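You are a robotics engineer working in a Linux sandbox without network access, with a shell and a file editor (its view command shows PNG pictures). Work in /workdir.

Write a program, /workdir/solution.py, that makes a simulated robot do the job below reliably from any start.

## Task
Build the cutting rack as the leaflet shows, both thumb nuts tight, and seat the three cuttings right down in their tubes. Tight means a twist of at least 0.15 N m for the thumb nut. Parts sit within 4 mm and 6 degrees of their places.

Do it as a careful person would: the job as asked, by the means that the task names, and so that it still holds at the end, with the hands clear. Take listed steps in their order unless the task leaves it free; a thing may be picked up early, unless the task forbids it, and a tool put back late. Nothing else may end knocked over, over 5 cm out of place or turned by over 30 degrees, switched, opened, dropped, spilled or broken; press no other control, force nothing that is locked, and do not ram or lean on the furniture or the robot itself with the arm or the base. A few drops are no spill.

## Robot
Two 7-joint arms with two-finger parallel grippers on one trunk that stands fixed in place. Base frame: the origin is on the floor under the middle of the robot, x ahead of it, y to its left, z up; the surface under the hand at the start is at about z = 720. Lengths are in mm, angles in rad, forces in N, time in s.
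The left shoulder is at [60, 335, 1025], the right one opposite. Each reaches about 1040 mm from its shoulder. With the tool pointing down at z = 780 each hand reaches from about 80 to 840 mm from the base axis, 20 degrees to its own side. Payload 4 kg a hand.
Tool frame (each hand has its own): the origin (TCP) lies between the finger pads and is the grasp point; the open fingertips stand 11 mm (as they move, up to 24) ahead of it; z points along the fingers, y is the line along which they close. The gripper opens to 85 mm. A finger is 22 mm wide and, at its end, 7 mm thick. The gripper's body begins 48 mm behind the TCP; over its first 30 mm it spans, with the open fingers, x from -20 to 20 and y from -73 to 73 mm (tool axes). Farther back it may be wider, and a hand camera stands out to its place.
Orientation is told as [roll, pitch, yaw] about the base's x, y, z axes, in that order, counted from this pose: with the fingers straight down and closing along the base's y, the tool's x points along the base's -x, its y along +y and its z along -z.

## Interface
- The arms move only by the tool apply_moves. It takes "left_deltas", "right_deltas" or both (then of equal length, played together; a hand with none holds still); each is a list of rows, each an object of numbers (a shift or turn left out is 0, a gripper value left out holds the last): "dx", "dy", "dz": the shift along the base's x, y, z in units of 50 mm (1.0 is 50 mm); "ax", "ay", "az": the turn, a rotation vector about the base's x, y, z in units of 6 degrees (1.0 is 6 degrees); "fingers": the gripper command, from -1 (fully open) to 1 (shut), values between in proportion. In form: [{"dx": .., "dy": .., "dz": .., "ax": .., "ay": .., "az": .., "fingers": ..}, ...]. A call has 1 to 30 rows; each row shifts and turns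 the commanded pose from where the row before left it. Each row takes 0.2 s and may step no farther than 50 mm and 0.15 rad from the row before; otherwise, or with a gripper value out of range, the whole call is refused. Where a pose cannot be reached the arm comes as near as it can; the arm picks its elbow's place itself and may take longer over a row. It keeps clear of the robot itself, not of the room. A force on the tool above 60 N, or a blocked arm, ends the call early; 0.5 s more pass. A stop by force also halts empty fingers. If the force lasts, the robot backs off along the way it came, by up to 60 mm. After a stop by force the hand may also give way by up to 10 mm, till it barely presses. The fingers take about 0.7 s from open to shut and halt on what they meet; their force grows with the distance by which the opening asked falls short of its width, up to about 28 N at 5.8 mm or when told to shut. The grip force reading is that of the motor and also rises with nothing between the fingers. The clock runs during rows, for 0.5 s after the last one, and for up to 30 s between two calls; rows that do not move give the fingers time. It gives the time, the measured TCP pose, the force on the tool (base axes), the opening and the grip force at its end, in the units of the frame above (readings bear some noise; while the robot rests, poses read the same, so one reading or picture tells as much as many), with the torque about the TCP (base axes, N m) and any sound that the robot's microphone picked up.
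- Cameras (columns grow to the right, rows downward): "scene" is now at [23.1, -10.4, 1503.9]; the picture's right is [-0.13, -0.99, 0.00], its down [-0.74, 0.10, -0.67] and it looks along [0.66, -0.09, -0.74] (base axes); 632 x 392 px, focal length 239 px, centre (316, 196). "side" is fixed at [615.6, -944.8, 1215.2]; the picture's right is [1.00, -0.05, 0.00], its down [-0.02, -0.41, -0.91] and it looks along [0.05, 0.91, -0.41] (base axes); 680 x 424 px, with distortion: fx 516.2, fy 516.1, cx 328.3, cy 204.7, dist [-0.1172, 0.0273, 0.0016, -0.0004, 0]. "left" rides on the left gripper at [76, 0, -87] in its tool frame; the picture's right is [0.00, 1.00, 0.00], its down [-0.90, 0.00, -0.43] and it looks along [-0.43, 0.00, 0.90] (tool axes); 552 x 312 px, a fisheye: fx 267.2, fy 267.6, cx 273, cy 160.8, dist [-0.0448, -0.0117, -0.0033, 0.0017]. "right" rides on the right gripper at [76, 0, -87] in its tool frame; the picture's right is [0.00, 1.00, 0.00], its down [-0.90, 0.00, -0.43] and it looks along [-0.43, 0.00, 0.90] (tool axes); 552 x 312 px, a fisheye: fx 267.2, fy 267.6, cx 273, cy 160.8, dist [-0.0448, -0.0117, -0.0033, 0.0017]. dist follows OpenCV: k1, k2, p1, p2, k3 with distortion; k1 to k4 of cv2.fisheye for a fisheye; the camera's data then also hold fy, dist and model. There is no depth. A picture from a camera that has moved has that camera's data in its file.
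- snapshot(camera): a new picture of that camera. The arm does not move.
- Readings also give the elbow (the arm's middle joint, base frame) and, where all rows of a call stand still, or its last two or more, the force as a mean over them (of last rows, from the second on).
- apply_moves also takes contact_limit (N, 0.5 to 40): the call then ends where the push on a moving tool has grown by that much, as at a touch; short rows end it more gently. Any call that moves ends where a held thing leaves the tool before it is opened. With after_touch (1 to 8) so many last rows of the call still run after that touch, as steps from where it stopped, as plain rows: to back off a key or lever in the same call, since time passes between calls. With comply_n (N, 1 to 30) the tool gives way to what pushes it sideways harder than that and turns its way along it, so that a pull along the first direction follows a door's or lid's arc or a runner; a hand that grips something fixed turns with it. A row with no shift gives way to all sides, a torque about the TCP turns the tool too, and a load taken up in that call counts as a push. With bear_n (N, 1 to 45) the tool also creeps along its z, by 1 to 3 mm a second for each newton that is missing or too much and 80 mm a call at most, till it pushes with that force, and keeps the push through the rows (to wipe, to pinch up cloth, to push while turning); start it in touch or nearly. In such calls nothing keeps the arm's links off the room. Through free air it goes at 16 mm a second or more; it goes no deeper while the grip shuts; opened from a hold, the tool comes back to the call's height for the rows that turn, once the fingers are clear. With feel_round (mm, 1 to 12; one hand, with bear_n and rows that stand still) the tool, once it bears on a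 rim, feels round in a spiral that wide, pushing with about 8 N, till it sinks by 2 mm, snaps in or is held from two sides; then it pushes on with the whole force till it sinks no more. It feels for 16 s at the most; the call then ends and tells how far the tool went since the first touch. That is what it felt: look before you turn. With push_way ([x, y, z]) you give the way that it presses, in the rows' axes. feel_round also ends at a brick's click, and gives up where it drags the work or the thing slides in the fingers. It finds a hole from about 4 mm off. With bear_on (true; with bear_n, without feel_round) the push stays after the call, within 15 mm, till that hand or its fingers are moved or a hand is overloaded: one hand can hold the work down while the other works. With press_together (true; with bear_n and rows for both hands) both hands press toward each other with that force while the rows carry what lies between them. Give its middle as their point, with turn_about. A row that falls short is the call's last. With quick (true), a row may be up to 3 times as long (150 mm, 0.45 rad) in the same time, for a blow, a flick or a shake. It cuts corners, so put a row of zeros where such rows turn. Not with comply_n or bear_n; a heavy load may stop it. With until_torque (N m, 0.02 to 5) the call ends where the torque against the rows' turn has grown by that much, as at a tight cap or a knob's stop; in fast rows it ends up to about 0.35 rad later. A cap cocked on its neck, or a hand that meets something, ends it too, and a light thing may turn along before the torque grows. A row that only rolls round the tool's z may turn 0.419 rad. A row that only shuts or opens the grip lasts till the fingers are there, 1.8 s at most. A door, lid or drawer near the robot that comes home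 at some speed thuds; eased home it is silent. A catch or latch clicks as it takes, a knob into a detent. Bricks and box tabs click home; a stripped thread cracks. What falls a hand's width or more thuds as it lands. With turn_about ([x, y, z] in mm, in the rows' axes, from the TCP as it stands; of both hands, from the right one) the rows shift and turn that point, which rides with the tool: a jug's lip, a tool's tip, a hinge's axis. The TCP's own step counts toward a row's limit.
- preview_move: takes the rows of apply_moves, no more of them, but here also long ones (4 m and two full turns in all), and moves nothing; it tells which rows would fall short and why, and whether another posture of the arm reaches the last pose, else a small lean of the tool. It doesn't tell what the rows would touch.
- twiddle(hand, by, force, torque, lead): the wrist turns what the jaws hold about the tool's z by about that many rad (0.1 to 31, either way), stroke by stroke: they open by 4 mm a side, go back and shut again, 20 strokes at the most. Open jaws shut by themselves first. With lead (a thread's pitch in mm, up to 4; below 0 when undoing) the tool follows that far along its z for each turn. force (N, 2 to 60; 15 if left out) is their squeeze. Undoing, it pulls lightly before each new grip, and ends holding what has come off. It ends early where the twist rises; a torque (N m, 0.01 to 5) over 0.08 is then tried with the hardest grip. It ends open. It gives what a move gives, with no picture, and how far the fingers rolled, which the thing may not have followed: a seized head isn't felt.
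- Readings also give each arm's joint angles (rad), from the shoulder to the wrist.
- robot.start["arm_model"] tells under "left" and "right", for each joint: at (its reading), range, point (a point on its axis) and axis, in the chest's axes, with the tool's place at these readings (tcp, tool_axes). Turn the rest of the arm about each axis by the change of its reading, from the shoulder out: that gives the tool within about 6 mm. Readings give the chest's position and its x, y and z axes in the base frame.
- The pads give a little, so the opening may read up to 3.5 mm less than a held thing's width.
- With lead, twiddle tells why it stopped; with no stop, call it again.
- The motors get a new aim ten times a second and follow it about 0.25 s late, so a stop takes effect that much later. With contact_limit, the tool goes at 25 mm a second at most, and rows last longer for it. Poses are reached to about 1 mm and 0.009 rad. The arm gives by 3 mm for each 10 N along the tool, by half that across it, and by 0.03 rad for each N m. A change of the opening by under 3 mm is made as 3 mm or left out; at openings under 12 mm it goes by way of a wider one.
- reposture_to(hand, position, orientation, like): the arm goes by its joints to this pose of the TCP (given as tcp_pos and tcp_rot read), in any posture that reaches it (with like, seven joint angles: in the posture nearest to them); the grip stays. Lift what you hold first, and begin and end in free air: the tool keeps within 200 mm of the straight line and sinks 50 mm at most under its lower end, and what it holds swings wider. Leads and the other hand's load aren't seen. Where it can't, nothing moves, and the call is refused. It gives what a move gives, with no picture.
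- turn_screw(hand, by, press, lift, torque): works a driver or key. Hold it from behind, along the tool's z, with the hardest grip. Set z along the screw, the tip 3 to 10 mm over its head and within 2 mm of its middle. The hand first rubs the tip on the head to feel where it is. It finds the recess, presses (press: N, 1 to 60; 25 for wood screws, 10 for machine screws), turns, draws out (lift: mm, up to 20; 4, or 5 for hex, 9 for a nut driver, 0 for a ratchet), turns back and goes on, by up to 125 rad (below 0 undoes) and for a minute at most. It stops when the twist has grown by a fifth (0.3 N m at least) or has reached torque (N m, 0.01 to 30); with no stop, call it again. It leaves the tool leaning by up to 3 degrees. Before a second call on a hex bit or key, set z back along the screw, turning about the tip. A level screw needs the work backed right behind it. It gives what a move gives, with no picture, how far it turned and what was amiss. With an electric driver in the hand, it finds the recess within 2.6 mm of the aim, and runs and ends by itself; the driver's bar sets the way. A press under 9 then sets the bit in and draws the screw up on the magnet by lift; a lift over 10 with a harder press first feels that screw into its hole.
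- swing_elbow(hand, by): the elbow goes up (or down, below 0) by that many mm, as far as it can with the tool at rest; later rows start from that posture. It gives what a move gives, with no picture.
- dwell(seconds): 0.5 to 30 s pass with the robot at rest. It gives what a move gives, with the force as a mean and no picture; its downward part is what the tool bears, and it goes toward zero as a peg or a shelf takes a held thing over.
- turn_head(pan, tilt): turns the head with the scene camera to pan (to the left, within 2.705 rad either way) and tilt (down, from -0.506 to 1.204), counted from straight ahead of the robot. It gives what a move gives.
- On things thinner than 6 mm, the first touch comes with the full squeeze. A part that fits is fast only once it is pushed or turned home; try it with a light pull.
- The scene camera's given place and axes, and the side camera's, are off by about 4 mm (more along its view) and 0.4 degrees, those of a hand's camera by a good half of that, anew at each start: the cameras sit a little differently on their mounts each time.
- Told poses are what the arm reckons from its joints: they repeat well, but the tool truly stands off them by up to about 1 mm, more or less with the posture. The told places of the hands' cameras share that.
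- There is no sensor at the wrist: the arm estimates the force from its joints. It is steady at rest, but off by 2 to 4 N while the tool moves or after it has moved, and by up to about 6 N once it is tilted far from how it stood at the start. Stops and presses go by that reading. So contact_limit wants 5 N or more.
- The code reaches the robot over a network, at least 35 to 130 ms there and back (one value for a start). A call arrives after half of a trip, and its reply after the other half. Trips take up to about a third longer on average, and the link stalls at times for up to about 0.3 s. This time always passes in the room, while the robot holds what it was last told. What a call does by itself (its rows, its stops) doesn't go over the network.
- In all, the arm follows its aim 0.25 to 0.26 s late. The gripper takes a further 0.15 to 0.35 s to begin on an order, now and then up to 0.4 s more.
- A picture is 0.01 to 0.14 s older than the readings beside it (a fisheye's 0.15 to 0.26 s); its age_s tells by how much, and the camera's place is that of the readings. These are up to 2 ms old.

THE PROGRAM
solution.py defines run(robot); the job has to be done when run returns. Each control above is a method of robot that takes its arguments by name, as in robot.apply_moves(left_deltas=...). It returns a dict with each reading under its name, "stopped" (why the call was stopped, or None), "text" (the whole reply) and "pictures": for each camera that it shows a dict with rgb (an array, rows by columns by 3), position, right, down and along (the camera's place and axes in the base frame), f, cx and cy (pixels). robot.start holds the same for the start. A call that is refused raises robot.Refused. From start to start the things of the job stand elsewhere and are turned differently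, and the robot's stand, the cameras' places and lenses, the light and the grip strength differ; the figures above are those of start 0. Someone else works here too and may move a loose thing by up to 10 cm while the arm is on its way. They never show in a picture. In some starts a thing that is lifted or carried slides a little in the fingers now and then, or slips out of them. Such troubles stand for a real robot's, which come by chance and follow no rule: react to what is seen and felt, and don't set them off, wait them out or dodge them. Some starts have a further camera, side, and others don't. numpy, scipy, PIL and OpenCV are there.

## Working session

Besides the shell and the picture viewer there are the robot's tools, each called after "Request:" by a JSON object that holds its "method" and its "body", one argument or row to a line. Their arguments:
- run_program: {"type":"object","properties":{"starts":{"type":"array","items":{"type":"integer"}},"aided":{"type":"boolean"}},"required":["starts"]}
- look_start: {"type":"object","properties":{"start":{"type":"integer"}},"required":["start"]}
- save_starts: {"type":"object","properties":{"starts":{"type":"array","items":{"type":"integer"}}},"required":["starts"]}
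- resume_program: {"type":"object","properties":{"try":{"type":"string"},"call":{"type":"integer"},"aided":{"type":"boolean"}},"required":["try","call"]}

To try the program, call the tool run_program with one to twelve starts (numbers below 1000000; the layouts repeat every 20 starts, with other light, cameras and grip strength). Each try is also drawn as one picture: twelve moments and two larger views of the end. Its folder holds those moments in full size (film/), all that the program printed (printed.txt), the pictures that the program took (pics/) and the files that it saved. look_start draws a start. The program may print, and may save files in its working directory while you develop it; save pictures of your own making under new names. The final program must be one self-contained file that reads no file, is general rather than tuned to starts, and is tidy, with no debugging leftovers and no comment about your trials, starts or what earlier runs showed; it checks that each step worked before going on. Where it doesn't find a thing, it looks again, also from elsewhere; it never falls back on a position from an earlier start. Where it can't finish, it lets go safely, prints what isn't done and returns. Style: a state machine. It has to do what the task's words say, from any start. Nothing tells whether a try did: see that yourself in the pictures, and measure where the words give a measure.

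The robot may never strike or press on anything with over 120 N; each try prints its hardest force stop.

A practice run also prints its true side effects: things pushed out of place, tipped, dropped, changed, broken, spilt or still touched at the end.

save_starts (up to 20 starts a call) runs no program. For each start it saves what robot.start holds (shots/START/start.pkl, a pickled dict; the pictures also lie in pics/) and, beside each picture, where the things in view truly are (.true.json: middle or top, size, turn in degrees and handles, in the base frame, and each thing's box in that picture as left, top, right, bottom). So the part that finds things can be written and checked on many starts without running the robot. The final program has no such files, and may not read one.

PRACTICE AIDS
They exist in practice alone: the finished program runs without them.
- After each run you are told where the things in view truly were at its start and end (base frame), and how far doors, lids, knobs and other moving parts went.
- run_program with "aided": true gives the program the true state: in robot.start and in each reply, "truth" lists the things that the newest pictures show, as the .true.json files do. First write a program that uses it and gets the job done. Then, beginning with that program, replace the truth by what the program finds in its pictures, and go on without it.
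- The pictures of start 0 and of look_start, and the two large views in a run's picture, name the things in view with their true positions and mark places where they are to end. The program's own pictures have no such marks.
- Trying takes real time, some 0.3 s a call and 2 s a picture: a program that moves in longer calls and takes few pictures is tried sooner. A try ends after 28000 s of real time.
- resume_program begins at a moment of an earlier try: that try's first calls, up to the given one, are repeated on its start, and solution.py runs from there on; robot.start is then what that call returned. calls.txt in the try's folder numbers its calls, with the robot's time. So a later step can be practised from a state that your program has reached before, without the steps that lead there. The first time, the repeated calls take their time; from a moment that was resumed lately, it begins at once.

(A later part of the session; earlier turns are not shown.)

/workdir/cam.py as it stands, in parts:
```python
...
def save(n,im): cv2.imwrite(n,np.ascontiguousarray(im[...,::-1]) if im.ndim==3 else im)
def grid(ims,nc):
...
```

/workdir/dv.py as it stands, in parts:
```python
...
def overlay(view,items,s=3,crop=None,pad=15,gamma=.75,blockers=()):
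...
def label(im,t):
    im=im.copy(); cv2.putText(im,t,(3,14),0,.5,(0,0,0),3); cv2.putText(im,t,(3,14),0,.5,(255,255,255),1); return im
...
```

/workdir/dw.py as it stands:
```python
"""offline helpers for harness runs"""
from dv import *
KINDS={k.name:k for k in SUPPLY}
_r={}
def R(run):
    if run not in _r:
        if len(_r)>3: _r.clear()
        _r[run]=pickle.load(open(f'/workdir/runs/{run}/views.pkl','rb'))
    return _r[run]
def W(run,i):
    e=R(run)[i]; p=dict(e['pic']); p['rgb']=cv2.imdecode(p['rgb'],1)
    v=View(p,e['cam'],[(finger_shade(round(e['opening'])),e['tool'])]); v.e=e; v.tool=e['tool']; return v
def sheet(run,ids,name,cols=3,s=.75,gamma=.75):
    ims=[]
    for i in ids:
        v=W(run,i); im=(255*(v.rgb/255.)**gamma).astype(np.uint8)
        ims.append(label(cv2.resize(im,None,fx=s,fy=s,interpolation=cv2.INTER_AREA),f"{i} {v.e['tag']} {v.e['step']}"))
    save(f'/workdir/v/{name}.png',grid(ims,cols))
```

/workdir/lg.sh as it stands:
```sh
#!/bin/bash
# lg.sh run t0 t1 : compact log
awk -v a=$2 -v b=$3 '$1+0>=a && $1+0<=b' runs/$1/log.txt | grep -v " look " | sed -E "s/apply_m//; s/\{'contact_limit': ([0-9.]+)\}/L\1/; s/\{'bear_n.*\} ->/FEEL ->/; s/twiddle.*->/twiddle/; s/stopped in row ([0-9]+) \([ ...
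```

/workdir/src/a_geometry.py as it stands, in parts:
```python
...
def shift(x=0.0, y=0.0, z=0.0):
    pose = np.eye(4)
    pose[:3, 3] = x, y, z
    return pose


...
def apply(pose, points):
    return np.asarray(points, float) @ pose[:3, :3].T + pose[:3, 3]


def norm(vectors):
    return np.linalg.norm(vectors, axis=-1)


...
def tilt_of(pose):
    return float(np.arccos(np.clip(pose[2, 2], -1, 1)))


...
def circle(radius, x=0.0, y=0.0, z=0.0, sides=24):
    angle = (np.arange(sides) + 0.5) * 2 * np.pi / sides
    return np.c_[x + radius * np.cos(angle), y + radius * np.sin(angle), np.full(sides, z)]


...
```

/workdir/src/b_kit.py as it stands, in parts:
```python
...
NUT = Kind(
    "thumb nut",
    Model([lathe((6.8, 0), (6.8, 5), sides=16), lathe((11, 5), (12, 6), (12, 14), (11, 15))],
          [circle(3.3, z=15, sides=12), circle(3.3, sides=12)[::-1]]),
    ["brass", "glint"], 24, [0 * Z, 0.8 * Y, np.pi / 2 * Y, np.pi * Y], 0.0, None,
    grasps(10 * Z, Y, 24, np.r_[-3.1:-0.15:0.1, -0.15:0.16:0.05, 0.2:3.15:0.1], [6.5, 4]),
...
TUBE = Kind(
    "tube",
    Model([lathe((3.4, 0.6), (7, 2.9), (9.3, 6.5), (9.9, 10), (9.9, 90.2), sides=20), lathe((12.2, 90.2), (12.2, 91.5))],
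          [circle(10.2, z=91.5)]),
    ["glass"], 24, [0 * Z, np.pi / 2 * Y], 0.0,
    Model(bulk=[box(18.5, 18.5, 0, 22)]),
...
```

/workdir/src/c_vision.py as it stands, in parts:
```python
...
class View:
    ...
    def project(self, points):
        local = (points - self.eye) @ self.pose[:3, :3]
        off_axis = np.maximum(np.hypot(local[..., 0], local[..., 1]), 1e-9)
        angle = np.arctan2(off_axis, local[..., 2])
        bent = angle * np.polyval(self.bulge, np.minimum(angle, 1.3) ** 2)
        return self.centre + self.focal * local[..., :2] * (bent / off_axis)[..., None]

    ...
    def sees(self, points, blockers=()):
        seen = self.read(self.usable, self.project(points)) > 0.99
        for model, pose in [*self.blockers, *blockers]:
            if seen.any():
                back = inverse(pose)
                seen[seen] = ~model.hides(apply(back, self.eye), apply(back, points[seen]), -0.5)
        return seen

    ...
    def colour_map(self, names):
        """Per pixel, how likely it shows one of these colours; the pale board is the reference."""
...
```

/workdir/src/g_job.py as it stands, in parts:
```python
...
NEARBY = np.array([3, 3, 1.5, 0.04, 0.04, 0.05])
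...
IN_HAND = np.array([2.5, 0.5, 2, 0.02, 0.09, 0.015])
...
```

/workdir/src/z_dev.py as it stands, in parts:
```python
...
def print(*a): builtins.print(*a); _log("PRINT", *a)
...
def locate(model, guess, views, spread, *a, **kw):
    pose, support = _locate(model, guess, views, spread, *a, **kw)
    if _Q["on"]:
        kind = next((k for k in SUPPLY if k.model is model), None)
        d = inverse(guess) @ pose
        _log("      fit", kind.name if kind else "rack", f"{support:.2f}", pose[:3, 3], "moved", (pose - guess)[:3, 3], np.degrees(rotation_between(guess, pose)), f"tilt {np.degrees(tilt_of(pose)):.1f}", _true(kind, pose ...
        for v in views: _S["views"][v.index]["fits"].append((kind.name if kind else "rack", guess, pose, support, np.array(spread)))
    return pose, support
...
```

View /workdir/v/holes.png

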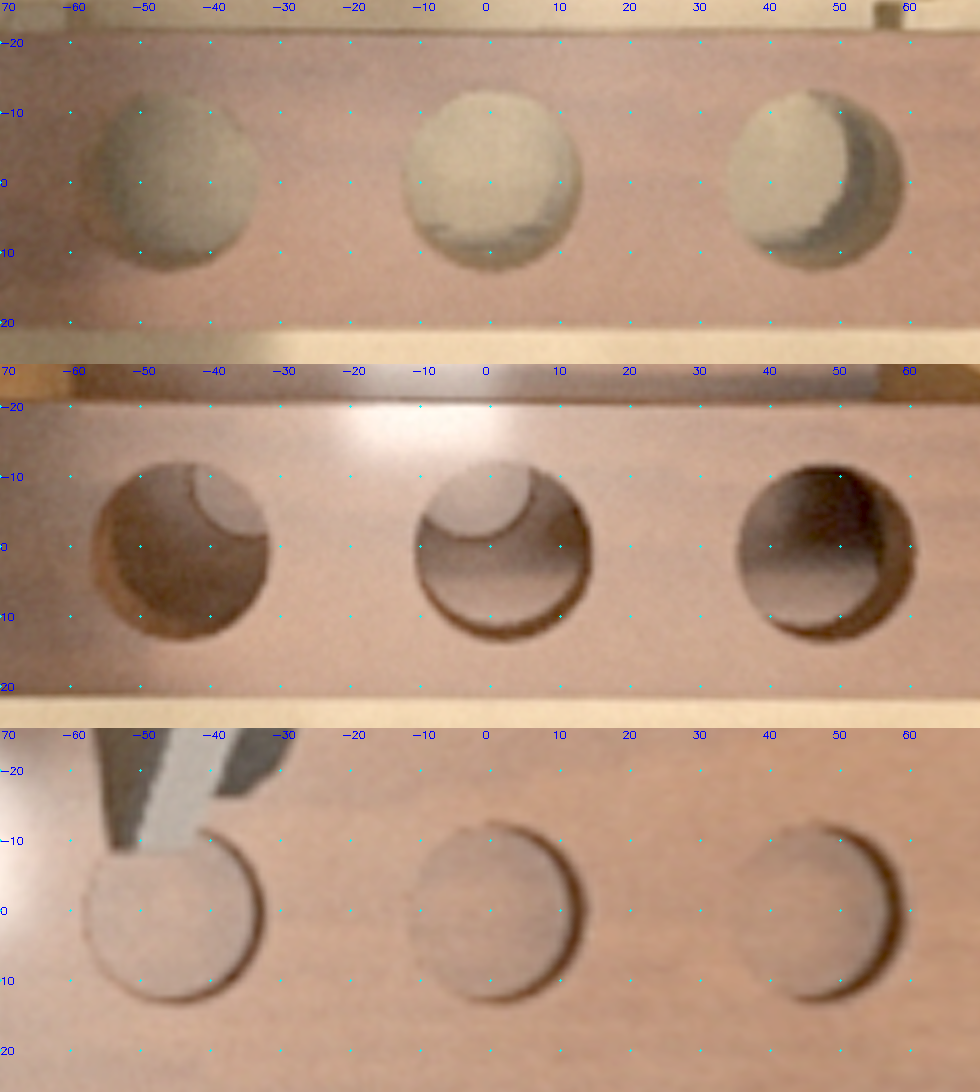

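```bash
cd /workdir && python3 - <<'E'
from dw import *
run='025_start8'
ims=[]
for i in (28,29,32,35):
    v=W(run,i); f=[x for x in v.e['fits'] if x[0]=='tube'][0]
    U=v.project(apply(f[2],TUBE.model.corners)); c=(U.min(0)+U.max(0))/2
    crop=(int(c[0]-40),int(c[1]-55),int(c[0]+40),int(c[1]+55))
    a=overlay(v,[(TUBE.model,f[2])],s=3.6,crop=crop); x0,y0,x1,y1=crop
    b=cv2.resize((255*(v.rgb[y0:y1,x0:x1]/255.)**.75).astype(np.uint8),None,fx=3.6,fy=3.6,interpolation=cv2.INTER_CUBIC)
    ims.append(np.concatenate([b,a],0))
save('v/tube.png',np.concatenate(ims,1))
E
```

```text
(no output)
```

View /workdir/v/tube.png

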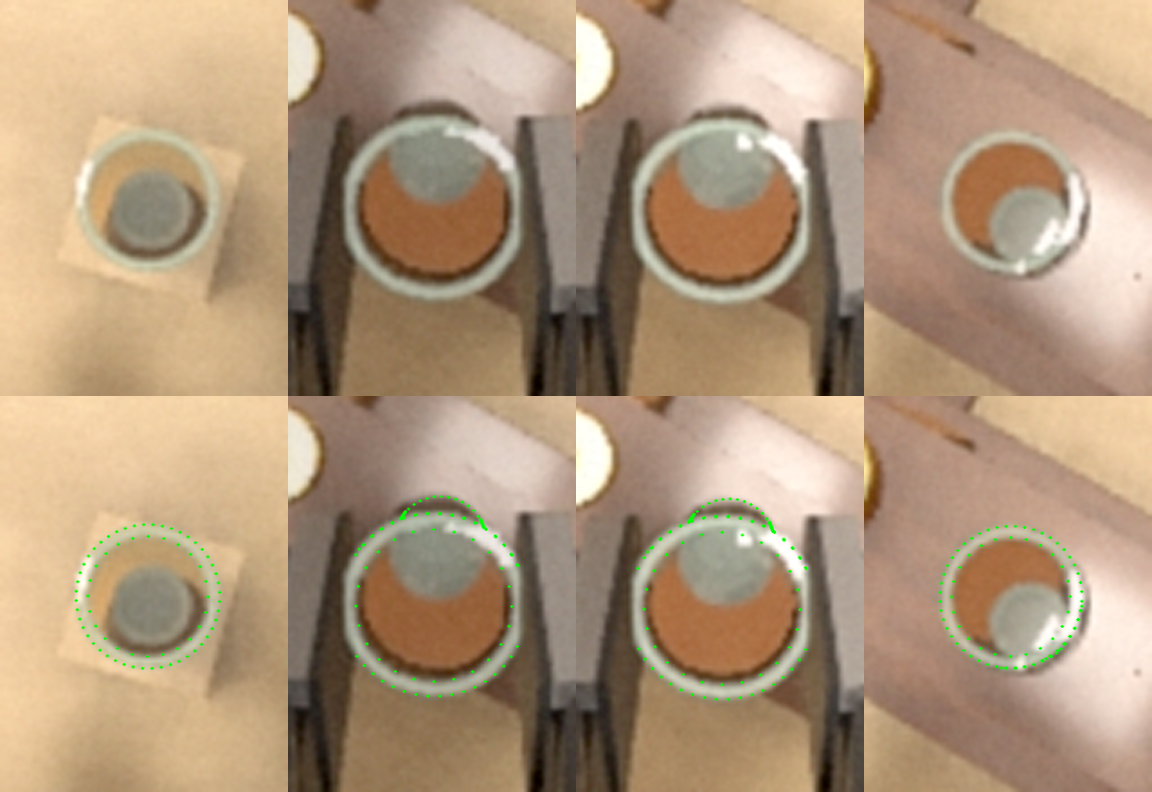

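```bash
cd /workdir && python3 - <<'E'
from dw import *
run='025_start2'; r=R(run)
def pick(tag,step,k=0): return [i for i,e in enumerate(r) if e['tag']==tag and e['step']==step][k]
ims=[]
for i,T in ((pick('align','green cutting'),shift(718,-29,747)),(pick('align','green cutting'),shift(718,-75,747)),(pick('survey',None,0),shift(698,-290,732)),(pick('survey',None,0),shift(698,-428,732))):
    v=W(run,i)
    U=v.project(apply(T,TUBE.model.corners)); c=(U.min(0)+U.max(0))/2; h=max((U.max(0)-U.min(0))/2*[1.5,1])+8
    crop=(int(c[0]-h*.66),int(max(0,c[1]-h)),int(c[0]+h*.66),int(max(0,c[1]-h)+2*h)); x0,y0,x1,y1=crop
    s=420/(y1-y0)
    P,_=locate(TUBE.model,T,[v],NEARBY,gains=TUBE.gains)
    a=overlay(v,[(TUBE.model,P)],s=s,crop=crop)
    b=cv2.resize((255*(v.rgb[y0:y1,x0:x1]/255.)**.75).astype(np.uint8),None,fx=s,fy=s,interpolation=cv2.INTER_CUBIC)
    ims.append(cv2.resize(np.concatenate([b,a],0),(280,840)))
save('v/tube.png',np.concatenate(ims,1))
E
```

```text
(no output)
```

View /workdir/v/tube.png

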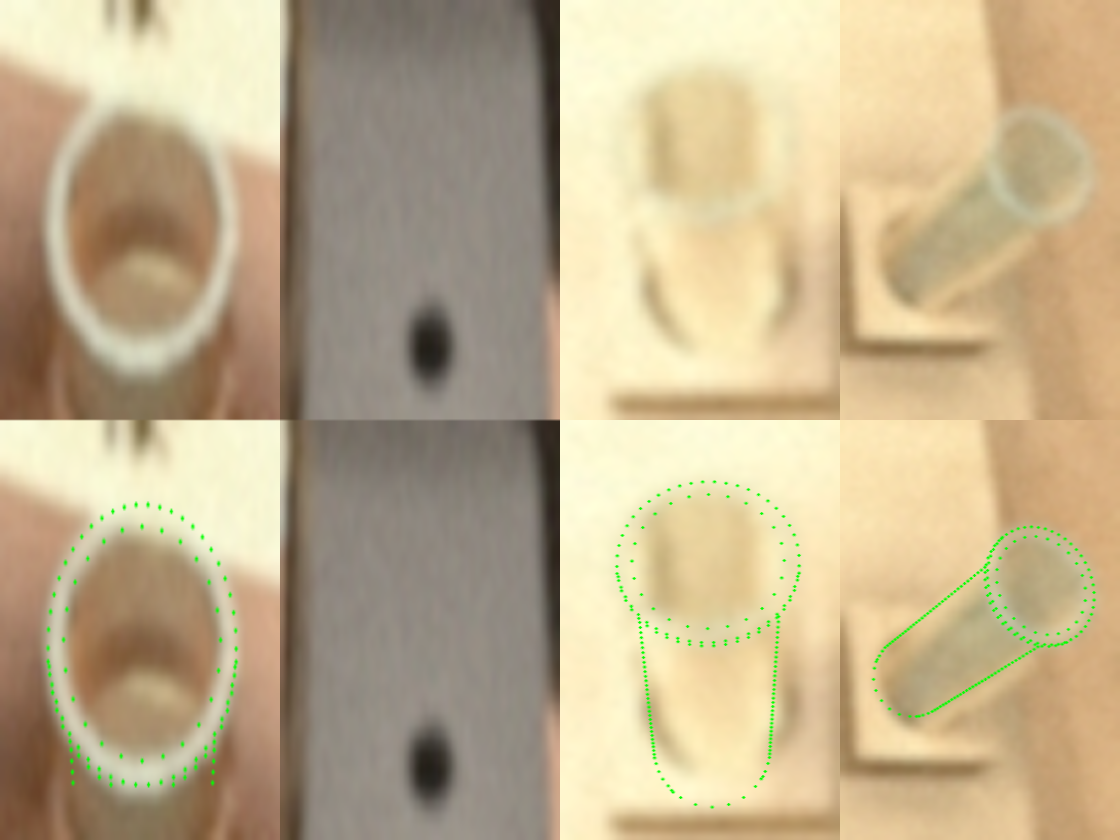

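```bash
cd /workdir && ./lg.sh 025_start9 1308 1346 | grep -v "^[ 0-9.]* [rl] [0-9]* ->" ; echo; grep -E "PRINT" runs/025_start7/log.txt | cut -c1-90 | head -8
```

```text
1308.7 PRINT right thumb nut: the nut does not get tight
1308.7 FASTEN right thumb nut
1311.2 fit thumb nut 0.20 [718.3 -164.6 826.1] moved [0. 0.5 0. ] [-0.1 -0.1 -0. ] tilt 0.3 TRUE [737.0, -165.0, 833.0] err [-18.7 0.4 0.6] yaw -148.0 tilt 12
1311.2 fit thumb nut 0.61 [737.7 -164.6 826. ] moved [19.4 0.4 -0.1] [-0. 0.3 0. ] tilt 0.1 TRUE [737.0, -165.0, 833.0] err [0.7 0.3 0.5] yaw -148.0 tilt 12
1311.2 PRINT right thumb nut: the nut is not on its stud
1311.2 SURVEY right thumb nut
1327.5 search thumb nut 1 1.3s 0.48 [736 -165 825] t2; 0.35 [609 235 732] t0; 0.27 [618 -280 733] t0; 0.17 [788 -95 732] t0; 0.16 [607 -311 732] t0
1327.5 search thumb nut 4 1.8s 0.58 [610 229 737] t44; 0.38 [732 -175 837] t95; 0.21 [778 -97 745] t87; 0.11 [591 -364 743] t89; 0.06 [834 -51 736] t45
1327.5 PLAN_MOVE right thumb nut
1327.5 plan right 0.15 [730.6 -166.3 851.5] [35. 10. -93.] [711.5 -166.4 851.7] [38. 10. -92.] ruled out [0, 0]
1327.5 APPROACH right thumb nut
1339.8 fit thumb nut 0.67 [737.7 -164.8 824.4] moved [1.4 -0.2 -0.9] [0.1 0. -0. ] tilt 1.6 TRUE [737.0, -165.0, 833.0] err [1. 0.2 -1.1] yaw -148.0 tilt 12
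1339.8 fit thumb nut 0.67 [737.7 -164.8 824.4] moved [1.4 -0.2 -0.9] [0.1 0. -0. ] tilt 1.6 TRUE [737.0, -165.0, 833.0] err [0.9 0.2 -1.1] yaw -148.0 tilt 12
1339.8 PICK right thumb nut
1343.9 r 13 L7.0 -> [732.2 -166.5 851.6] f[35 10 -93] y-2.89 j7 0.8 w52.4 F [-1.0, -0.7, 0.6] 
1345.3 ALIGN right thumb nut

 166.4 PRINT rail: the part does not go in
 191.4 PRINT right thumb nut: the part slipped out of the fingers
 239.4 PRINT right thumb nut: the part slipped out of the fingers
 277.6 PRINT right thumb nut: the part is not where it was seen
 580.5 PRINT left thumb nut: the part is not where it was seen
 648.5 PRINT left thumb nut: the part does not sit in its place
 965.6 PRINT middle tube: the part does not go in
 966.9 PRINT middle tube: the part and the rack can't both be made out
```

```bash
cd /workdir && python3 - <<'E'
from dw import *
import collections
rows=collections.defaultdict(list)
for run in ['024_start0','024_start1']+[f'025_start{k}' for k in range(2,12)]:
    r=R(run); last=None
    for i,e in enumerate(r):
        if e['tag']=='align' and r[i-1]['tag']=='approach' and e['fits']:
            n,g,p,s,_=e['fits'][0]; k=KINDS[n]
            key={"upright": "upright", "rail": "rail", "thumb nut": "nut", "tube": "rooting", "green cutting": "ivy", "pink cutting": "nerve", "yellow cutting": "peper"}[n]
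            c=apply(g,k.model.centre); t=min([t for t in e['truth'] if key in t['name']],key=lambda t:norm(np.array(t['centre'])-c))
            d=np.array(t['centre'])-c
            rows[n].append(f"{d[0]:.0f},{d[1]:.0f},{d[2]:.0f} t{t['tilt']}")
for n in rows: print(n,' | '.join(rows[n]))
E
```

```text
upright -1,0,-1 t1 | -1,-1,-0 t0 | 1,0,0 t1 | -2,-0,-1 t0 | -0,-0,-5 t2 | -1,-0,-9 t2 | -1,0,-8 t10 | -0,-1,-10 t7 | 0,0,0 t1 | -0,-1,3 t1 | -0,1,2 t0 | -0,-1,-1 t1 | -0,0,1 t0 | 0,0,-10 t5 | 1,1,-0 t1 | 0,-0,-1 t0 | -1,-0,2 t0 | 1,0,2 t0 | -0,1,0 t0 | -1,0,2 t0 | -1,-0,1 t1 | 1,0,-0 t0
rail 0,-0,-3 t0 | -0,1,-1 t1 | 1,-1,-0 t0 | 0,1,-2 t0 | -1,2,1 t1 | 1,0,-1 t0 | 0,0,-0 t0 | 0,0,-0 t1 | 0,-1,0 t0
thumb nut -0,-0,-1 t0 | -0,-1,-1 t1 | -2,-0,-1 t1 | -1,1,-2 t0 | -1,-1,-1 t0 | -1,-1,0 t0 | 0,0,1 t0 | 1,-1,1 t1 | 0,0,1 t0 | -0,-1,-1 t1 | -2,2,-5 t43 | -0,1,-6 t13 | 1,0,-1 t1 | -0,-0,-1 t1 | 0,1,0 t0 | -1,-0,-2 t10 | -0,-1,-0 t0 | 0,-0,1 t1
tube -1,-1,-0 t1 | 0,1,-0 t1 | -1,0,-0 t1 | -0,1,0 t2 | 1,1,-0 t1 | -0,0,1 t1 | -0,-1,-1 t1 | 1,1,0 t2 | 1,-0,-1 t1 | -0,-0,-1 t0 | -1,1,-2 t1 | -1,1,-0 t2 | 1,2,-1 t3 | -0,0,-2 t0 | -0,-0,-1 t1 | -0,0,0 t0 | 1,0,-1 t1 | 0,0,-1 t1 | 0,1,-1 t1 | -1,1,1 t1
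green cutting -0,2,-1 t2 | -2,1,-1 t3 | 0,2,-1 t1 | -1,2,-1 t2 | -0,2,-1 t1
pink cutting -1,1,-2 t3 | 0,1,-5 t3 | -0,1,-4 t2 | -0,0,-3 t2 | -0,1,-3 t2
yellow cutting 2,0,7 t6 | 3,1,8 t6 | 3,1,4 t4 | 3,1,3 t3 | 4,1,3 t4
```

```bash
cd /workdir && ./lg.sh 025_start9 1180 1311 | cut -c1-140; echo; ./lg.sh 025_start7 935 967 | cut -c1-150
```

```text
1232.5 r twiddle [717.1 -164.8 848.1] f[1 0 -100] y-1.17 j7 1.7 w36.1 F [-0.4, -0.9, 0.3] fingers rolled: 7.994
1233.5 r 2 -> [718.9 -165.4 847.6] f[0 0 -100] y-1.18 j7 1.7 w36.1 F [-1.3, 0.2, -0.6] 
1287.0 r twiddle [716.4 -164.3 847.6] f[0 0 -100] y-0.09 j7 -3.1 w36.1 F [-1.4, -0.1, -0.4] fingers rolled: 7.994
1288.1 r 2 -> [717.9 -165.1 847.6] f[0 0 -100] y-0.09 j7 -3.1 w36.1 F [-0.8, -1.4, -0.7] 
1305.8 r twiddle [715.2 -165.4 854.7] f[1 1 -100] y3.05 j7 0.1 w0.0 F [-2.6, -0.1, -0.1] the grip shut on nothing fingers rolled: 0.0
1307.2 r 1 -> [715.3 -165.4 854.8] f[1 1 -100] y3.05 j7 0.1 w44.9 F [-0.4, -0.4, -0.5] 
1308.7 r 5 -> [714.8 -166.2 899.4] f[1 1 -100] y3.05 j7 0.0 w44.9 F [-0.6, 0.3, -1.3] 
1308.7 PRINT right thumb nut: the nut does not get tight
1308.7 FASTEN right thumb nut
1309.8 r 1 -> [714.8 -166.1 899.3] f[1 1 -100] y3.05 j7 0.0 w40.0 F [-0.5, 0.4, -1.4] 

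 936.1 r 1 -> [693.4 -42.5 889.6] f[40 22 -89] y-2.62 j7 -0.1 w52.5 F [-2.8, 1.6, 1.9] 
 939.9 r 16 -> [669.1 -358.3 874.3] f[48 -1 -88] y-3.14 j7 -0.2 w52.5 F [-0.7, 2.2, 1.9] 
 939.9 fit tube 0.88 [699.1 -359.6 733.2] moved [-0.1 0.2 -0.5] [-0.2 -0.2 0. ] tilt 0.8 TRUE [698.0, -359.0, 778.0] err [0.8 -0. 1.2] yaw -90.0 tilt 
 939.9 fit tube 0.88 [700. -360. 732.9] moved [0.8 -0.2 -0.8] [-0.4 -0.7 0.4] tilt 1.4 TRUE [698.0, -359.0, 778.0] err [1.2 -0.2 1. ] yaw -90.0 tilt 0
 939.9 PICK middle tube
 941.0 r 2 -> [673.8 -358.2 864.4] f[49 -1 -87] y3.13 j7 -0.2 w52.5 F [-3.2, 0.9, 3.6] 
 944.1 r 13 L7.0 -> [690.6 -358. 834.6] f[48 0 -87] y-3.14 j7 -0.2 w52.5 F [-1.7, 2.1, 2.5] 
 945.6 r 1 -> [690.6 -358. 834.8] f[48 -1 -87] y-3.14 j7 -0.2 w24.0 F [-1.6, 1.9, 2.6] 
 945.6 ALIGN middle tube
 949.5 r 16 -> [712.8 -80. 943.4] f[42 24 -88] y-2.62 j7 -0.0 w24.0 F [-1.5, 2.7, 0.5] 
 949.5 fit tube 0.84 [719.7 -75.9 839.8] moved [0.1 -0.1 -2.7] [0.1 -0.3 -0. ] tilt 0.4 TRUE [719.0, -76.0, 887.0] err [0.4 -0.1 -1.1] yaw -60.0 tilt 
 949.5 fit tube 0.79 [723. -73.8 840.1] moved [3.4 2. -2.4] [1.4 -2.4 -0.1] tilt 2.9 TRUE [719.0, -76.0, 887.0] err [2. 0.9 -0.9] yaw -60.0 tilt 0
 949.5 fit rack 0.55 [718.9 -74.8 752.4] moved [-0. 0.7 -0.7] [-0. -0.3 0.1] tilt 0.3 
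 950.8 r 3 -> [712.1 -77.9 936.4] f[41 24 -88] y-2.61 j7 -0.0 w24.0 F [-2.1, 1.0, 1.2] 
 950.8 INSERT middle tube
 953.5 r 30 L7.0 -> [712.3 -78.4 916.7] f[41 24 -88] y-2.61 j7 -0.0 w24.0 F [-1.0, 1.9, 1.5] STOP11: the force on the tool changed by as much as was a
 962.9 r 2 FEEL -> [714. -75.3 854.4] f[39 20 -90] y-2.61 j7 -0.1 w24.0 F [-1.3, -0.2, 2.2] STOP2: it sank and bears again, or is held from two sides;
 962.9 fit tube 0.86 [716.5 -77. 751.4] moved [-1.1 -0.6 0.8] [-0.6 1. -0. ] tilt 4.1 TRUE [717.0, -76.0, 797.0] err [1.4 1.6 0.3] yaw -60.0 tilt 6
 962.9 fit tube 0.87 [714. -78.7 751.5] moved [-3.6 -2.3 1. ] [-1.7 2.5 -0.1] tilt 5.9 TRUE [717.0, -76.0, 797.0] err [0.2 0.8 0.3] yaw -60.0 tilt 6
 965.6 r 10 -> [714.4 -75.3 936.7] f[39 20 -90] y-2.61 j7 -0.0 w24.0 F [-0.9, 1.7, 1.7] 
 965.6 PRINT middle tube: the part does not go in
 965.6 ALIGN middle tube
 966.9 r 4 -> [711.3 -79. 944.6] f[43 25 -87] y-2.61 j7 -0.0 w24.0 F [-2.4, 2.7, 2.0] 
 966.9 fit tube 0.83 [720.1 -74.4 841.5] moved [1.5 0.8 -0.4] [0.7 -1.2 -0. ] tilt 1.5 TRUE [718.0, -75.0, 888.0] err [1. 0.2 -0.5] yaw -60.0 tilt 0
 966.9 fit tube 0.84 [720. -74.6 841.3] moved [1.4 0.5 -0.6] [0.5 -1.1 -0.3] tilt 1.4 TRUE [718.0, -75.0, 888.0] err [0.9 0.1 -0.6] yaw -60.0 tilt 0
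 966.9 fit rack 0.37 [725.5 -72.5 754.7] moved [6.5 3. 1.5] [0. -0.1 0.7] tilt 0.1 
 966.9 PRINT middle tube: the part and the rack can't both be made out
 966.9 ALIGN middle tube
```

```bash
cd /workdir && for s in 3 6 11 5; do t=$(awk '/slipped/{print $1; exit}' runs/025_start$s/log.txt); echo "== $s slip at $t"; ./lg.sh 025_start$s $(python3 -c "print($t-6)") $(python3 -c "print($t+(75 if $s==11 else 40))") | grep -E "search|fit|plan|PRINT|PICK|ALIGN|slip|left the|STOP" | cut -c1-190 | head -$([ $s = 11 ] && echo 24 || echo 10); done
python3 - <<'E'
from dw import *
ims=[]
for s,key in ((3,'rail'),(6,'upright'),(11,'upright')):
    run=f'025_start{s}'; r=R(run)
    tr=[t for e in r[-6:] for t in e['truth'] if key in t['name'] and t['centre'][2]<760][-1]; print(s,{k:v for k,v in tr.items() if k in('centre','yaw','tilt','size')})
    c=np.array(tr['centre'],float); best=[]
    for i,e in enumerate(r):
        if e['tag']=='survey' and i>9:
            v=W(run,i)
            if v.sees(c[None])[0]: best.append((norm(v.eye-c),tuple(np.round(v.eye/40)),i))
    seen=set(); n=0
    for d,k,i in sorted(best):
        if k in seen or n==2: continue
        seen.add(k); n+=1; v=W(run,i); u=v.project(c[None])[0]; h=(130 if s==3 else 70)*267/d
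        M=np.float32([[190/h,0,190-190/h*u[0]],[0,190/h,190-190/h*u[1]]])
        ims.append(label(cv2.warpAffine((255*(v.rgb/255.)**.75).astype(np.uint8),M,(380,380),flags=cv2.INTER_CUBIC),f'{s}:{i}'))
save('v/fall.png',grid(ims[0::2]+ims[1::2],3))
E
```

```text
== 3 slip at 139.3
 137.4 ALIGN rail
 139.3 r 13 -> [757.3 -106.4 855.9] f[19 47 -86] y-1.52 j7 1.9 w0.0 F [-0.2, 1.3, 0.2] STOP6: the held thing left the tool; the commanded pose is now the measured on
 139.3 PRINT rail: the part slipped out of the fingers
 161.6 search rail 1 4.8s 0.57 [811 -85 740] t9; 0.19 [725 -70 807] t2; 0.17 [618 -460 745] t1
 161.6 search rail 2 15.5s 0.60 [811 -86 739] t15; 0.35 [704 -473 740] t99; 0.13 [751 -106 772] t92
 161.6 PRINT rail: there is no way to take hold of the part
== 6 slip at 89.7
 87.1 ALIGN left upright
 89.7 l 12 -> [712. 26.5 834.2] f[48 0 -88] y3.14 j7 -0.6 w0.0 F [1.5, 1.5, 1.3] STOP10: the held thing left the tool; the commanded pose is now the measured one
 89.7 PRINT left upright: the part slipped out of the fingers
 106.9 search upright 1 2.9s 0.37 [721 -166 746] t1; 0.15 [693 -163 746] t1; 0.10 [710 11 753] t1
 106.9 search upright 3 6.7s 0.60 [716 91 740] t86; 0.35 [715 -164 767] t4
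 106.9 PRINT left upright: there is no way to take hold of the part
 125.0 search upright 1 1.0s 0.35 [721 -166 746] t1; 0.16 [693 -164 746] t1; 0.10 [710 12 752] t1
 125.0 search upright 3 3.0s 0.34 [715 -163 767] t4; 0.24 [726 98 737] t89
== 11 slip at 96.3
 94.3 ALIGN left upright
 96.3 l 12 -> [707.9 87.2 824.8] f[48 0 -88] y-3.14 j7 -0.6 w0.0 F [-0.6, 1.6, -0.6] STOP8: the held thing left the tool; the commanded pose is now the measured one
 96.3 PRINT left upright: the part slipped out of the fingers
 114.2 search upright 1 0.9s 0.24 [699 158 745] t1; 0.19 [710 179 746] t1; 0.02 [711 15 753] t0
 114.2 search upright 3 3.0s 0.36 [715 -160 767] t3; 0.35 [719 157 744] t90
 114.2 plan left 3.94 [708.5 177.2 755. ] [20. -50. -84.] [718.7 26.2 775.7] [-0. -84. -54.] ruled out [0, 1]
 127.4 fit upright 0.26 [715.9 156.8 744.8] moved [-3.1 -0.3 0.3] [-2.6 -3.5 -2.5] tilt 93.7 TRUE [705.0, 168.0, 753.0] err [-3.7 16.6 -10.2] yaw -90.0 tilt 70
 127.4 fit upright 0.27 [719. 167. 747.1] moved [0. 9.8 2.6] [-4. -3.8 2.5] tilt 95.0 TRUE [705.0, 168.0, 753.0] err [-2.9 25.4 -8.7] yaw -90.0 tilt 70
 127.4 PRINT left upright: the part is not where it was seen
 144.0 search upright 1 1.8s 0.27 [722 -165 746] t1; 0.24 [695 170 746] t0; 0.16 [724 169 746] t0; 0.12 [691 -161 746] t0; 0.01 [711 15 752] t1
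 144.0 search upright 3 3.2s 0.40 [718 -157 755] t3; 0.35 [721 158 742] t89
 166.2 search upright 1 2.0s 0.23 [717 -163 746] t1; 0.19 [717 175 746] t1; 0.17 [704 148 746] t0; 0.01 [724 19 753] t2
 166.2 search upright 3 3.6s 0.29 [701 167 736] t87; 0.20 [694 -167 782] t97; 0.18 [714 195 774] t106
== 5 slip at 105.9
 103.7 ALIGN left upright
 105.9 l 13 -> [708. 86.5 820.7] f[48 0 -88] y-3.14 j7 -0.6 w0.0 F [2.6, -0.6, -0.6] STOP8: the held thing left the tool; the commanded pose is now the measured one
 105.9 PRINT left upright: the part slipped out of the fingers
 122.9 search upright 1 2.0s 0.35 [720 -166 746] t1; 0.18 [718 136 745] t1; 0.15 [689 -162 746] t1; 0.03 [710 12 751] t0
 122.9 search upright 3 9.6s 0.60 [731 173 748] t90; 0.38 [713 -163 766] t4; 0.27 [655 377 736] t4
 122.9 plan right 2.14 [713.6 155.4 752.8] [62. 62. -49.] [718.4 8.7 774.4] [0. 48. -88.] ruled out [0, 0]
 139.4 fit upright 0.79 [732. 169.7 748.3] moved [1.4 -2.9 0.3] [0.4 0.3 -0.2] tilt 89.6 TRUE [708.0, 150.0, 751.0] err [1.8 -2.7 -2.5] yaw 117.0 tilt 90
 139.4 fit upright 0.78 [732. 169.7 748.4] moved [1.4 -2.9 0.3] [0.4 0.3 -0.2] tilt 89.6 TRUE [708.0, 150.0, 751.0] err [1.8 -2.7 -2.4] yaw 117.0 tilt 90
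 139.4 PICK left upright
 145.8 ALIGN left upright
3 {'centre': [811.0, -86.0, 744.0], 'size': [212.0, 42.0, 10.0], 'yaw': -90.0, 'tilt': 22}
6 {'centre': [743.0, 77.0, 744.0], 'size': [14.0, 64.0, 91.0], 'yaw': -65.0, 'tilt': 85}
11 {'centre': [705.0, 168.0, 753.0], 'size': [14.0, 64.0, 91.0], 'yaw': -90.0, 'tilt': 70}
```

View /workdir/v/fall.png

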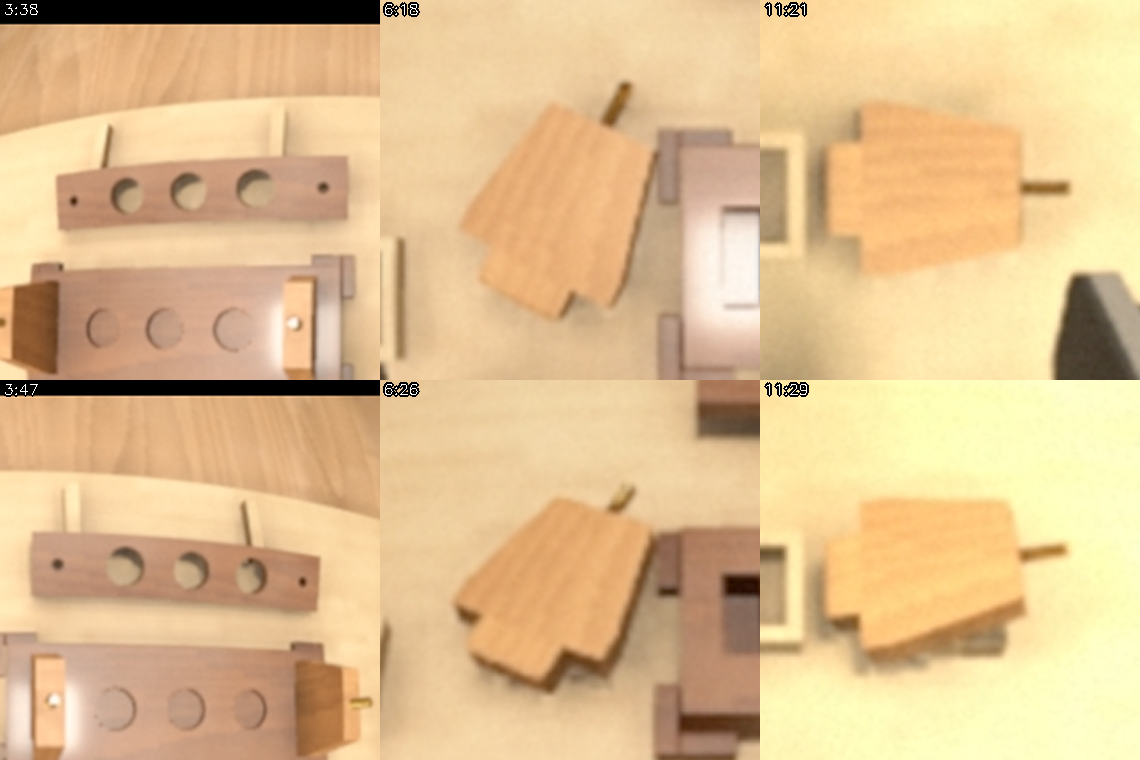

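```bash
cd /workdir && W=175 ./lg.sh 025_start7 150 300 | grep -E "fit (thumb|rail)|search|PRINT|L15|FEEL|STOP|ALIGN|plan" | awk '!/fit/{print; n=0; next} {n++; if(n<=2)print}' | sed -E 's/moved (\[[^]]*\]) (\[[^]]*\])/\2/; s/ yaw [-0-9.]+//' | cut -c1-140 | head -48
```

```text
 150.6 fit rail 0.72 [848.1 -74.5 745.7] [0.5 1.9 0.1] tilt 1.8 TRUE [848.0, -75.0, 749.0] err [0.3 0.5 1.7] tilt 0
 150.6 fit rail 0.72 [848.1 -74.5 745.7] [0.4 1.8 0.1] tilt 1.7 TRUE [848.0, -75.0, 749.0] err [0.3 0.5 1.7] tilt 0
 156.7 ALIGN rail
 160.0 fit rail 0.74 [643.2 -75. 851.4] [-0.1 1.1 -0. ] tilt 1.0 TRUE [644.0, -75.0, 856.0] err [-0.7 0. 0.4] tilt 0
 160.0 fit rail 0.74 [643.2 -75. 851.4] [-0.1 1.3 -0. ] tilt 1.2 TRUE [644.0, -75.0, 856.0] err [-0.7 0. 0.4] tilt 0
 165.1 r 14 L15.0 -> [714.3 -102.5 841.7] f[22 39 -90] y-1.53 j7 1.9 w43.2 F [-3.9, 0.9, 3.6] STOP13: the force on the tool changed by as mu
 165.1 fit rail 0.80 [718.9 -74.1 820.2] [-5.4 -2.8 -1. ] tilt 6.0 TRUE [719.0, -74.0, 825.0] err [-0.4 0.4 0.2] tilt 5
 165.1 fit rail 0.81 [719. -74.1 820.2] [-5.4 -3.5 -1. ] tilt 6.3 TRUE [719.0, -74.0, 825.0] err [-0.3 0.4 0.1] tilt 5
 166.4 PRINT rail: the part does not go in
 166.4 ALIGN rail
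 168.4 fit rail 0.71 [641.8 -74.6 852.1] [0.3 1.7 0.2] tilt 2.0 TRUE [642.0, -75.0, 857.0] err [-0. 0.3 0.1] tilt 2
 168.4 fit rail 0.71 [641.7 -74.6 852.1] [0.3 2.2 0.2] tilt 2.5 TRUE [642.0, -75.0, 857.0] err [-0. 0.3 0.1] tilt 2
 173.7 r 14 L15.0 -> [715.4 -104.7 828.7] f[20 48 -86] y-1.52 j7 2.1 w43.2 F [-1.4, 0.4, 5.4] 
 173.7 fit rail 0.81 [719. -74.3 809.9] [-0.3 -2.1 -0.2] tilt 2.2 TRUE [718.0, -74.0, 815.0] err [0.8 -0.3 -0.1] tilt 0
 173.7 fit rail 0.81 [719.1 -74.3 809.8] [-0.3 -2.7 -0.2] tilt 2.7 TRUE [718.0, -74.0, 815.0] err [0.9 -0.3 -0.2] tilt 0
 176.9 plan right 0.30 [607.5 157.5 759.9] [10. 10. -99.] [716.6 -166.8 854.4] [13. 7. -99.] ruled out [0, 1]
 183.1 fit thumb nut 0.70 [608.4 160.3 733.2] [0.3 -0.2 -0. ] tilt 0.0 TRUE [608.0, 160.0, 739.0] err [0.4 0.3 1.7] tilt 0
 183.1 fit thumb nut 0.70 [608.4 160.3 733.2] [0.3 -0.2 -0. ] tilt 0.0 TRUE [608.0, 160.0, 739.0] err [0.4 0.3 1.7] tilt 0
 189.2 ALIGN right thumb nut
 191.4 r 18 -> [642.1 0.5 818.2] f[12 9 -99] y-2.48 j7 0.6 w0.0 F [-1.6, 0.5, 2.5] STOP9: the held thing left the tool; the commanded pose i
 191.4 PRINT right thumb nut: the part slipped out of the fingers
 214.3 search thumb nut 1 1.8s 0.60 [634 41 733] t0; 0.22 [575 -436 732] t0; 0.19 [609 234 732] t0; 0.15 [715 -170 829] t0; 0.09 [742 58 732
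 214.3 search thumb nut 4 2.8s 0.64 [525 359 725] t45; 0.61 [520 25 726] t44; 0.52 [634 35 740] t39; 0.42 [522 267 724] t45; 0.09 [733 51 75
 214.3 plan right 0.52 [604.8 231.6 760.4] [21. 21. -96.] [713.2 -167. 856.2] [29. 8. -96.] ruled out [0, 1]
 232.1 fit thumb nut 0.70 [608.1 235.8 731.6] [0.4 -0.3 -0. ] tilt 0.5 TRUE [608.0, 235.0, 739.0] err [0.1 0.7 0.1] tilt 0
 232.1 fit thumb nut 0.70 [608.1 235.8 731.6] [0.5 -0.3 -0. ] tilt 0.5 TRUE [608.0, 235.0, 739.0] err [0.1 0.7 0.1] tilt 0
 237.6 ALIGN right thumb nut
 239.4 r 20 -> [620.9 142.6 787.9] f[22 18 -96] y-2.48 j7 0.4 w0.0 F [-2.5, 1.6, 2.1] STOP5: the held thing left the tool; the commanded pos
 239.4 PRINT right thumb nut: the part slipped out of the fingers
 261.9 search thumb nut 1 1.9s 0.62 [635 41 733] t1; 0.55 [617 192 732] t0; 0.14 [716 -170 829] t0; 0.09 [743 64 732] t0; 0.08 [842 -41 732]
 261.9 search thumb nut 4 3.4s 0.65 [519 26 727] t45; 0.42 [625 192 749] t93; 0.42 [637 29 745] t89; 0.12 [725 50 751] t86; 0.03 [833 -58 74
 261.9 plan right 0.60 [512.5 32.1 751.2] [19. -0. -98.] [708.1 -168.4 850.5] [62. 17. -76.] ruled out [0, 1]
 277.6 fit thumb nut 0.21 [513.5 31.4 726.8] [0.1 -0. 0. ] tilt 44.5 TRUE [634.0, 41.0, 739.0] err [-123.1 -5. -6.9] tilt 0
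 277.6 fit thumb nut 0.29 [503.9 21.3 727.4] [-0. 0. -0.] tilt 44.6 TRUE [634.0, 41.0, 739.0] err [-132.7 -15.1 -6.2] tilt 0
 277.6 PRINT right thumb nut: the part is not where it was seen
 299.2 search thumb nut 1 1.9s 0.59 [634 41 732] t1; 0.57 [616 192 732] t0; 0.22 [574 -436 732] t0; 0.14 [718 -170 828] t0; 0.09 [729 54 732
 299.2 search thumb nut 4 3.3s 0.52 [634 35 741] t40; 0.48 [525 345 733] t91; 0.45 [618 189 745] t89; 0.45 [522 265 726] t44; 0.10 [735 50 7
 299.2 plan right 0.33 [633.1 40.5 759.8] [5. 2. -100.] [718.1 -166. 854.5] [4. 2. -100.] ruled out [0, 1]
```

```bash
cd /workdir && python3 - <<'E'
from dw import *
run='025_start7'; r=R(run)
ids=[i for i,e in enumerate(r) if e['tag']=='survey' and 191<e['t']<215]; print(ids)
ims=[]
for i in ids:
    v=W(run,i); m=v.colour_map(NUT.colours); im=v.rgb.copy()
    for p in ([525,359,732],[520,25,733],[522,267,732]):
        u=v.project(np.array([p],float))[0]; cv2.circle(im,(int(u[0]),int(u[1])),12,(0,0,255),1)
    ims+= [im,np.dstack([(m*255).astype(np.uint8)]*3)]
save('v/fp.png',grid(ims,2))
E
```

```text
[26, 27, 28, 29]
```

View /workdir/v/fp.png

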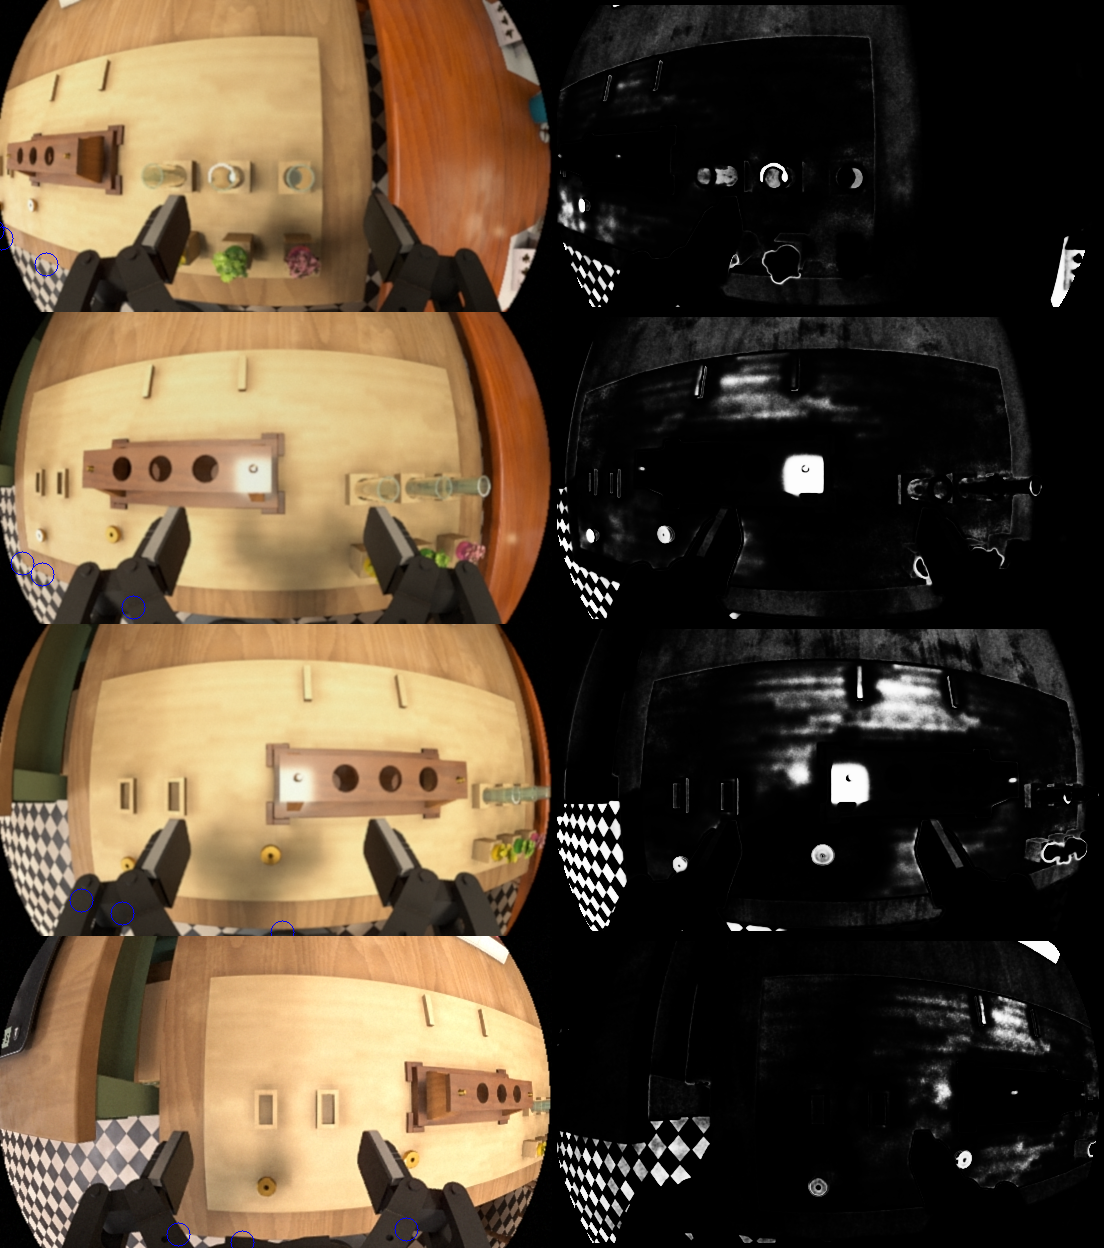

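```bash
cd /workdir && cat > nutset.py <<'E'
from dw import *
ALL=['024_start0','024_start1']+[f'025_start{k}' for k in range(2,12)]
KEY={"upright": "upright", "rail": "rail", "thumb nut": "nut", "tube": "rooting", "green cutting": "ivy", "pink cutting": "nerve", "yellow cutting": "peper"}
def tru(e,n,g):
    c=apply(g,KINDS[n].model.centre); ts=[t for t in e['truth'] if KEY[n] in t['name']]
    return min(ts,key=lambda t:norm(np.array(t['centre'])-c)) if ts else None
def first_aligns(name,runs=ALL):
    for run in runs:
        r=R(run)
        for i,e in enumerate(r):
            if e['tag']=='align' and r[i-1]['tag']=='approach' and e['fits'] and name in e['fits'][0][0]: yield run,i
E
python3 - <<'E'
from nutset import *
ims=[]
for run,i in first_aligns('nut'):
    v=W(run,i); g=v.e['fits'][0][1]; t=tru(v.e,'thumb nut',g); kw=dict(axes=v.tool,pivot=apply(v.tool,15*Z))
    a,sa=locate(NUT.model,g,[v],np.minimum(IN_HAND,NUT.leeway),**kw); b,sb=locate(NUT.model,g,[v],[4,1,4,.03,.35,.02],**kw)
    print(run[4:],i,'true tilt',t['tilt'],np.round(np.array(t['centre'])-apply(g,NUT.model.centre)),f'near {sa:.2f} far {sb:.2f} tilt {np.degrees(tilt_of(b)):.0f}',np.round(apply(b,NUT.model.centre)-t['centre']))
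    if t['tilt']>5 or len(ims)<3:
        u=v.project(apply(g,NUT.model.centre)[None])[0].astype(int); crop=(u[0]-36,u[1]-42,u[0]+36,u[1]+36); x0,y0,x1,y1=crop
        raw=cv2.resize((255*(v.rgb[y0:y1,x0:x1]/255.)**.75).astype(np.uint8),None,fx=2.8,fy=2.8,interpolation=cv2.INTER_CUBIC)
        ims.append(np.concatenate([label(raw,f"t{t['tilt']}"),overlay(v,[(NUT.model,a)],s=2.8,crop=crop),overlay(v,[(NUT.model,b)],s=2.8,crop=crop)],0))
save('v/nut.png',np.concatenate(ims,1))
E
```

```text
start0 19 true tilt 0 [-0. -0. -1.] near 0.76 far 0.80 tilt 3 [2. 1. 3.]
start0 24 true tilt 1 [-0. -1. -1.] near 0.79 far 0.81 tilt 3 [2. 1. 4.]
start1 23 true tilt 1 [-2. -0. -1.] near 0.74 far 0.76 tilt 3 [2. 1. 4.]
start1 28 true tilt 0 [-1.  1. -2.] near 0.74 far 0.76 tilt 2 [ 2. -1.  4.]
start2 24 true tilt 0 [-1. -1. -1.] near 0.73 far 0.74 tilt 2 [2. 1. 3.]
start2 29 true tilt 0 [-1. -1.  0.] near 0.60 far 0.72 tilt 36 [-4. -2. -1.]
start4 19 true tilt 0 [0. 0. 1.] near 0.75 far 0.77 tilt 2 [1. 1. 3.]
start4 24 true tilt 1 [ 1. -1.  1.] near 0.62 far 0.65 tilt 10 [-0.  0.  1.]
start5 24 true tilt 0 [0. 0. 1.] near 0.76 far 0.78 tilt 2 [1. 1. 2.]
start7 41 true tilt 1 [-0. -1. -1.] near 0.74 far 0.75 tilt 2 [2. 2. 4.]
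start7 51 true tilt 43 [-2.  2. -5.] near 0.53 far 0.76 tilt 44 [ 1. -1.  5.]
start7 55 true tilt 13 [-0.  1. -6.] near 0.58 far 0.77 tilt 14 [ 1. -1.  4.]
start8 19 true tilt 1 [ 1.  0. -1.] near 0.76 far 0.76 tilt 2 [1. 1. 4.]
start8 24 true tilt 1 [-0. -0. -1.] near 0.77 far 0.79 tilt 3 [ 2. -1.  3.]
start9 19 true tilt 0 [0. 1. 0.] near 0.80 far 0.83 tilt 2 [2. 0. 3.]
start9 30 true tilt 10 [-1. -0. -2.] near 0.62 far 0.62 tilt 2 [ 1. -0.  1.]
start10 19 true tilt 0 [-0. -1. -0.] near 0.76 far 0.79 tilt 2 [1. 1. 3.]
start10 24 true tilt 1 [ 0. -0.  1.] near 0.74 far 0.79 tilt 20 [-3. -1. -4.]
```

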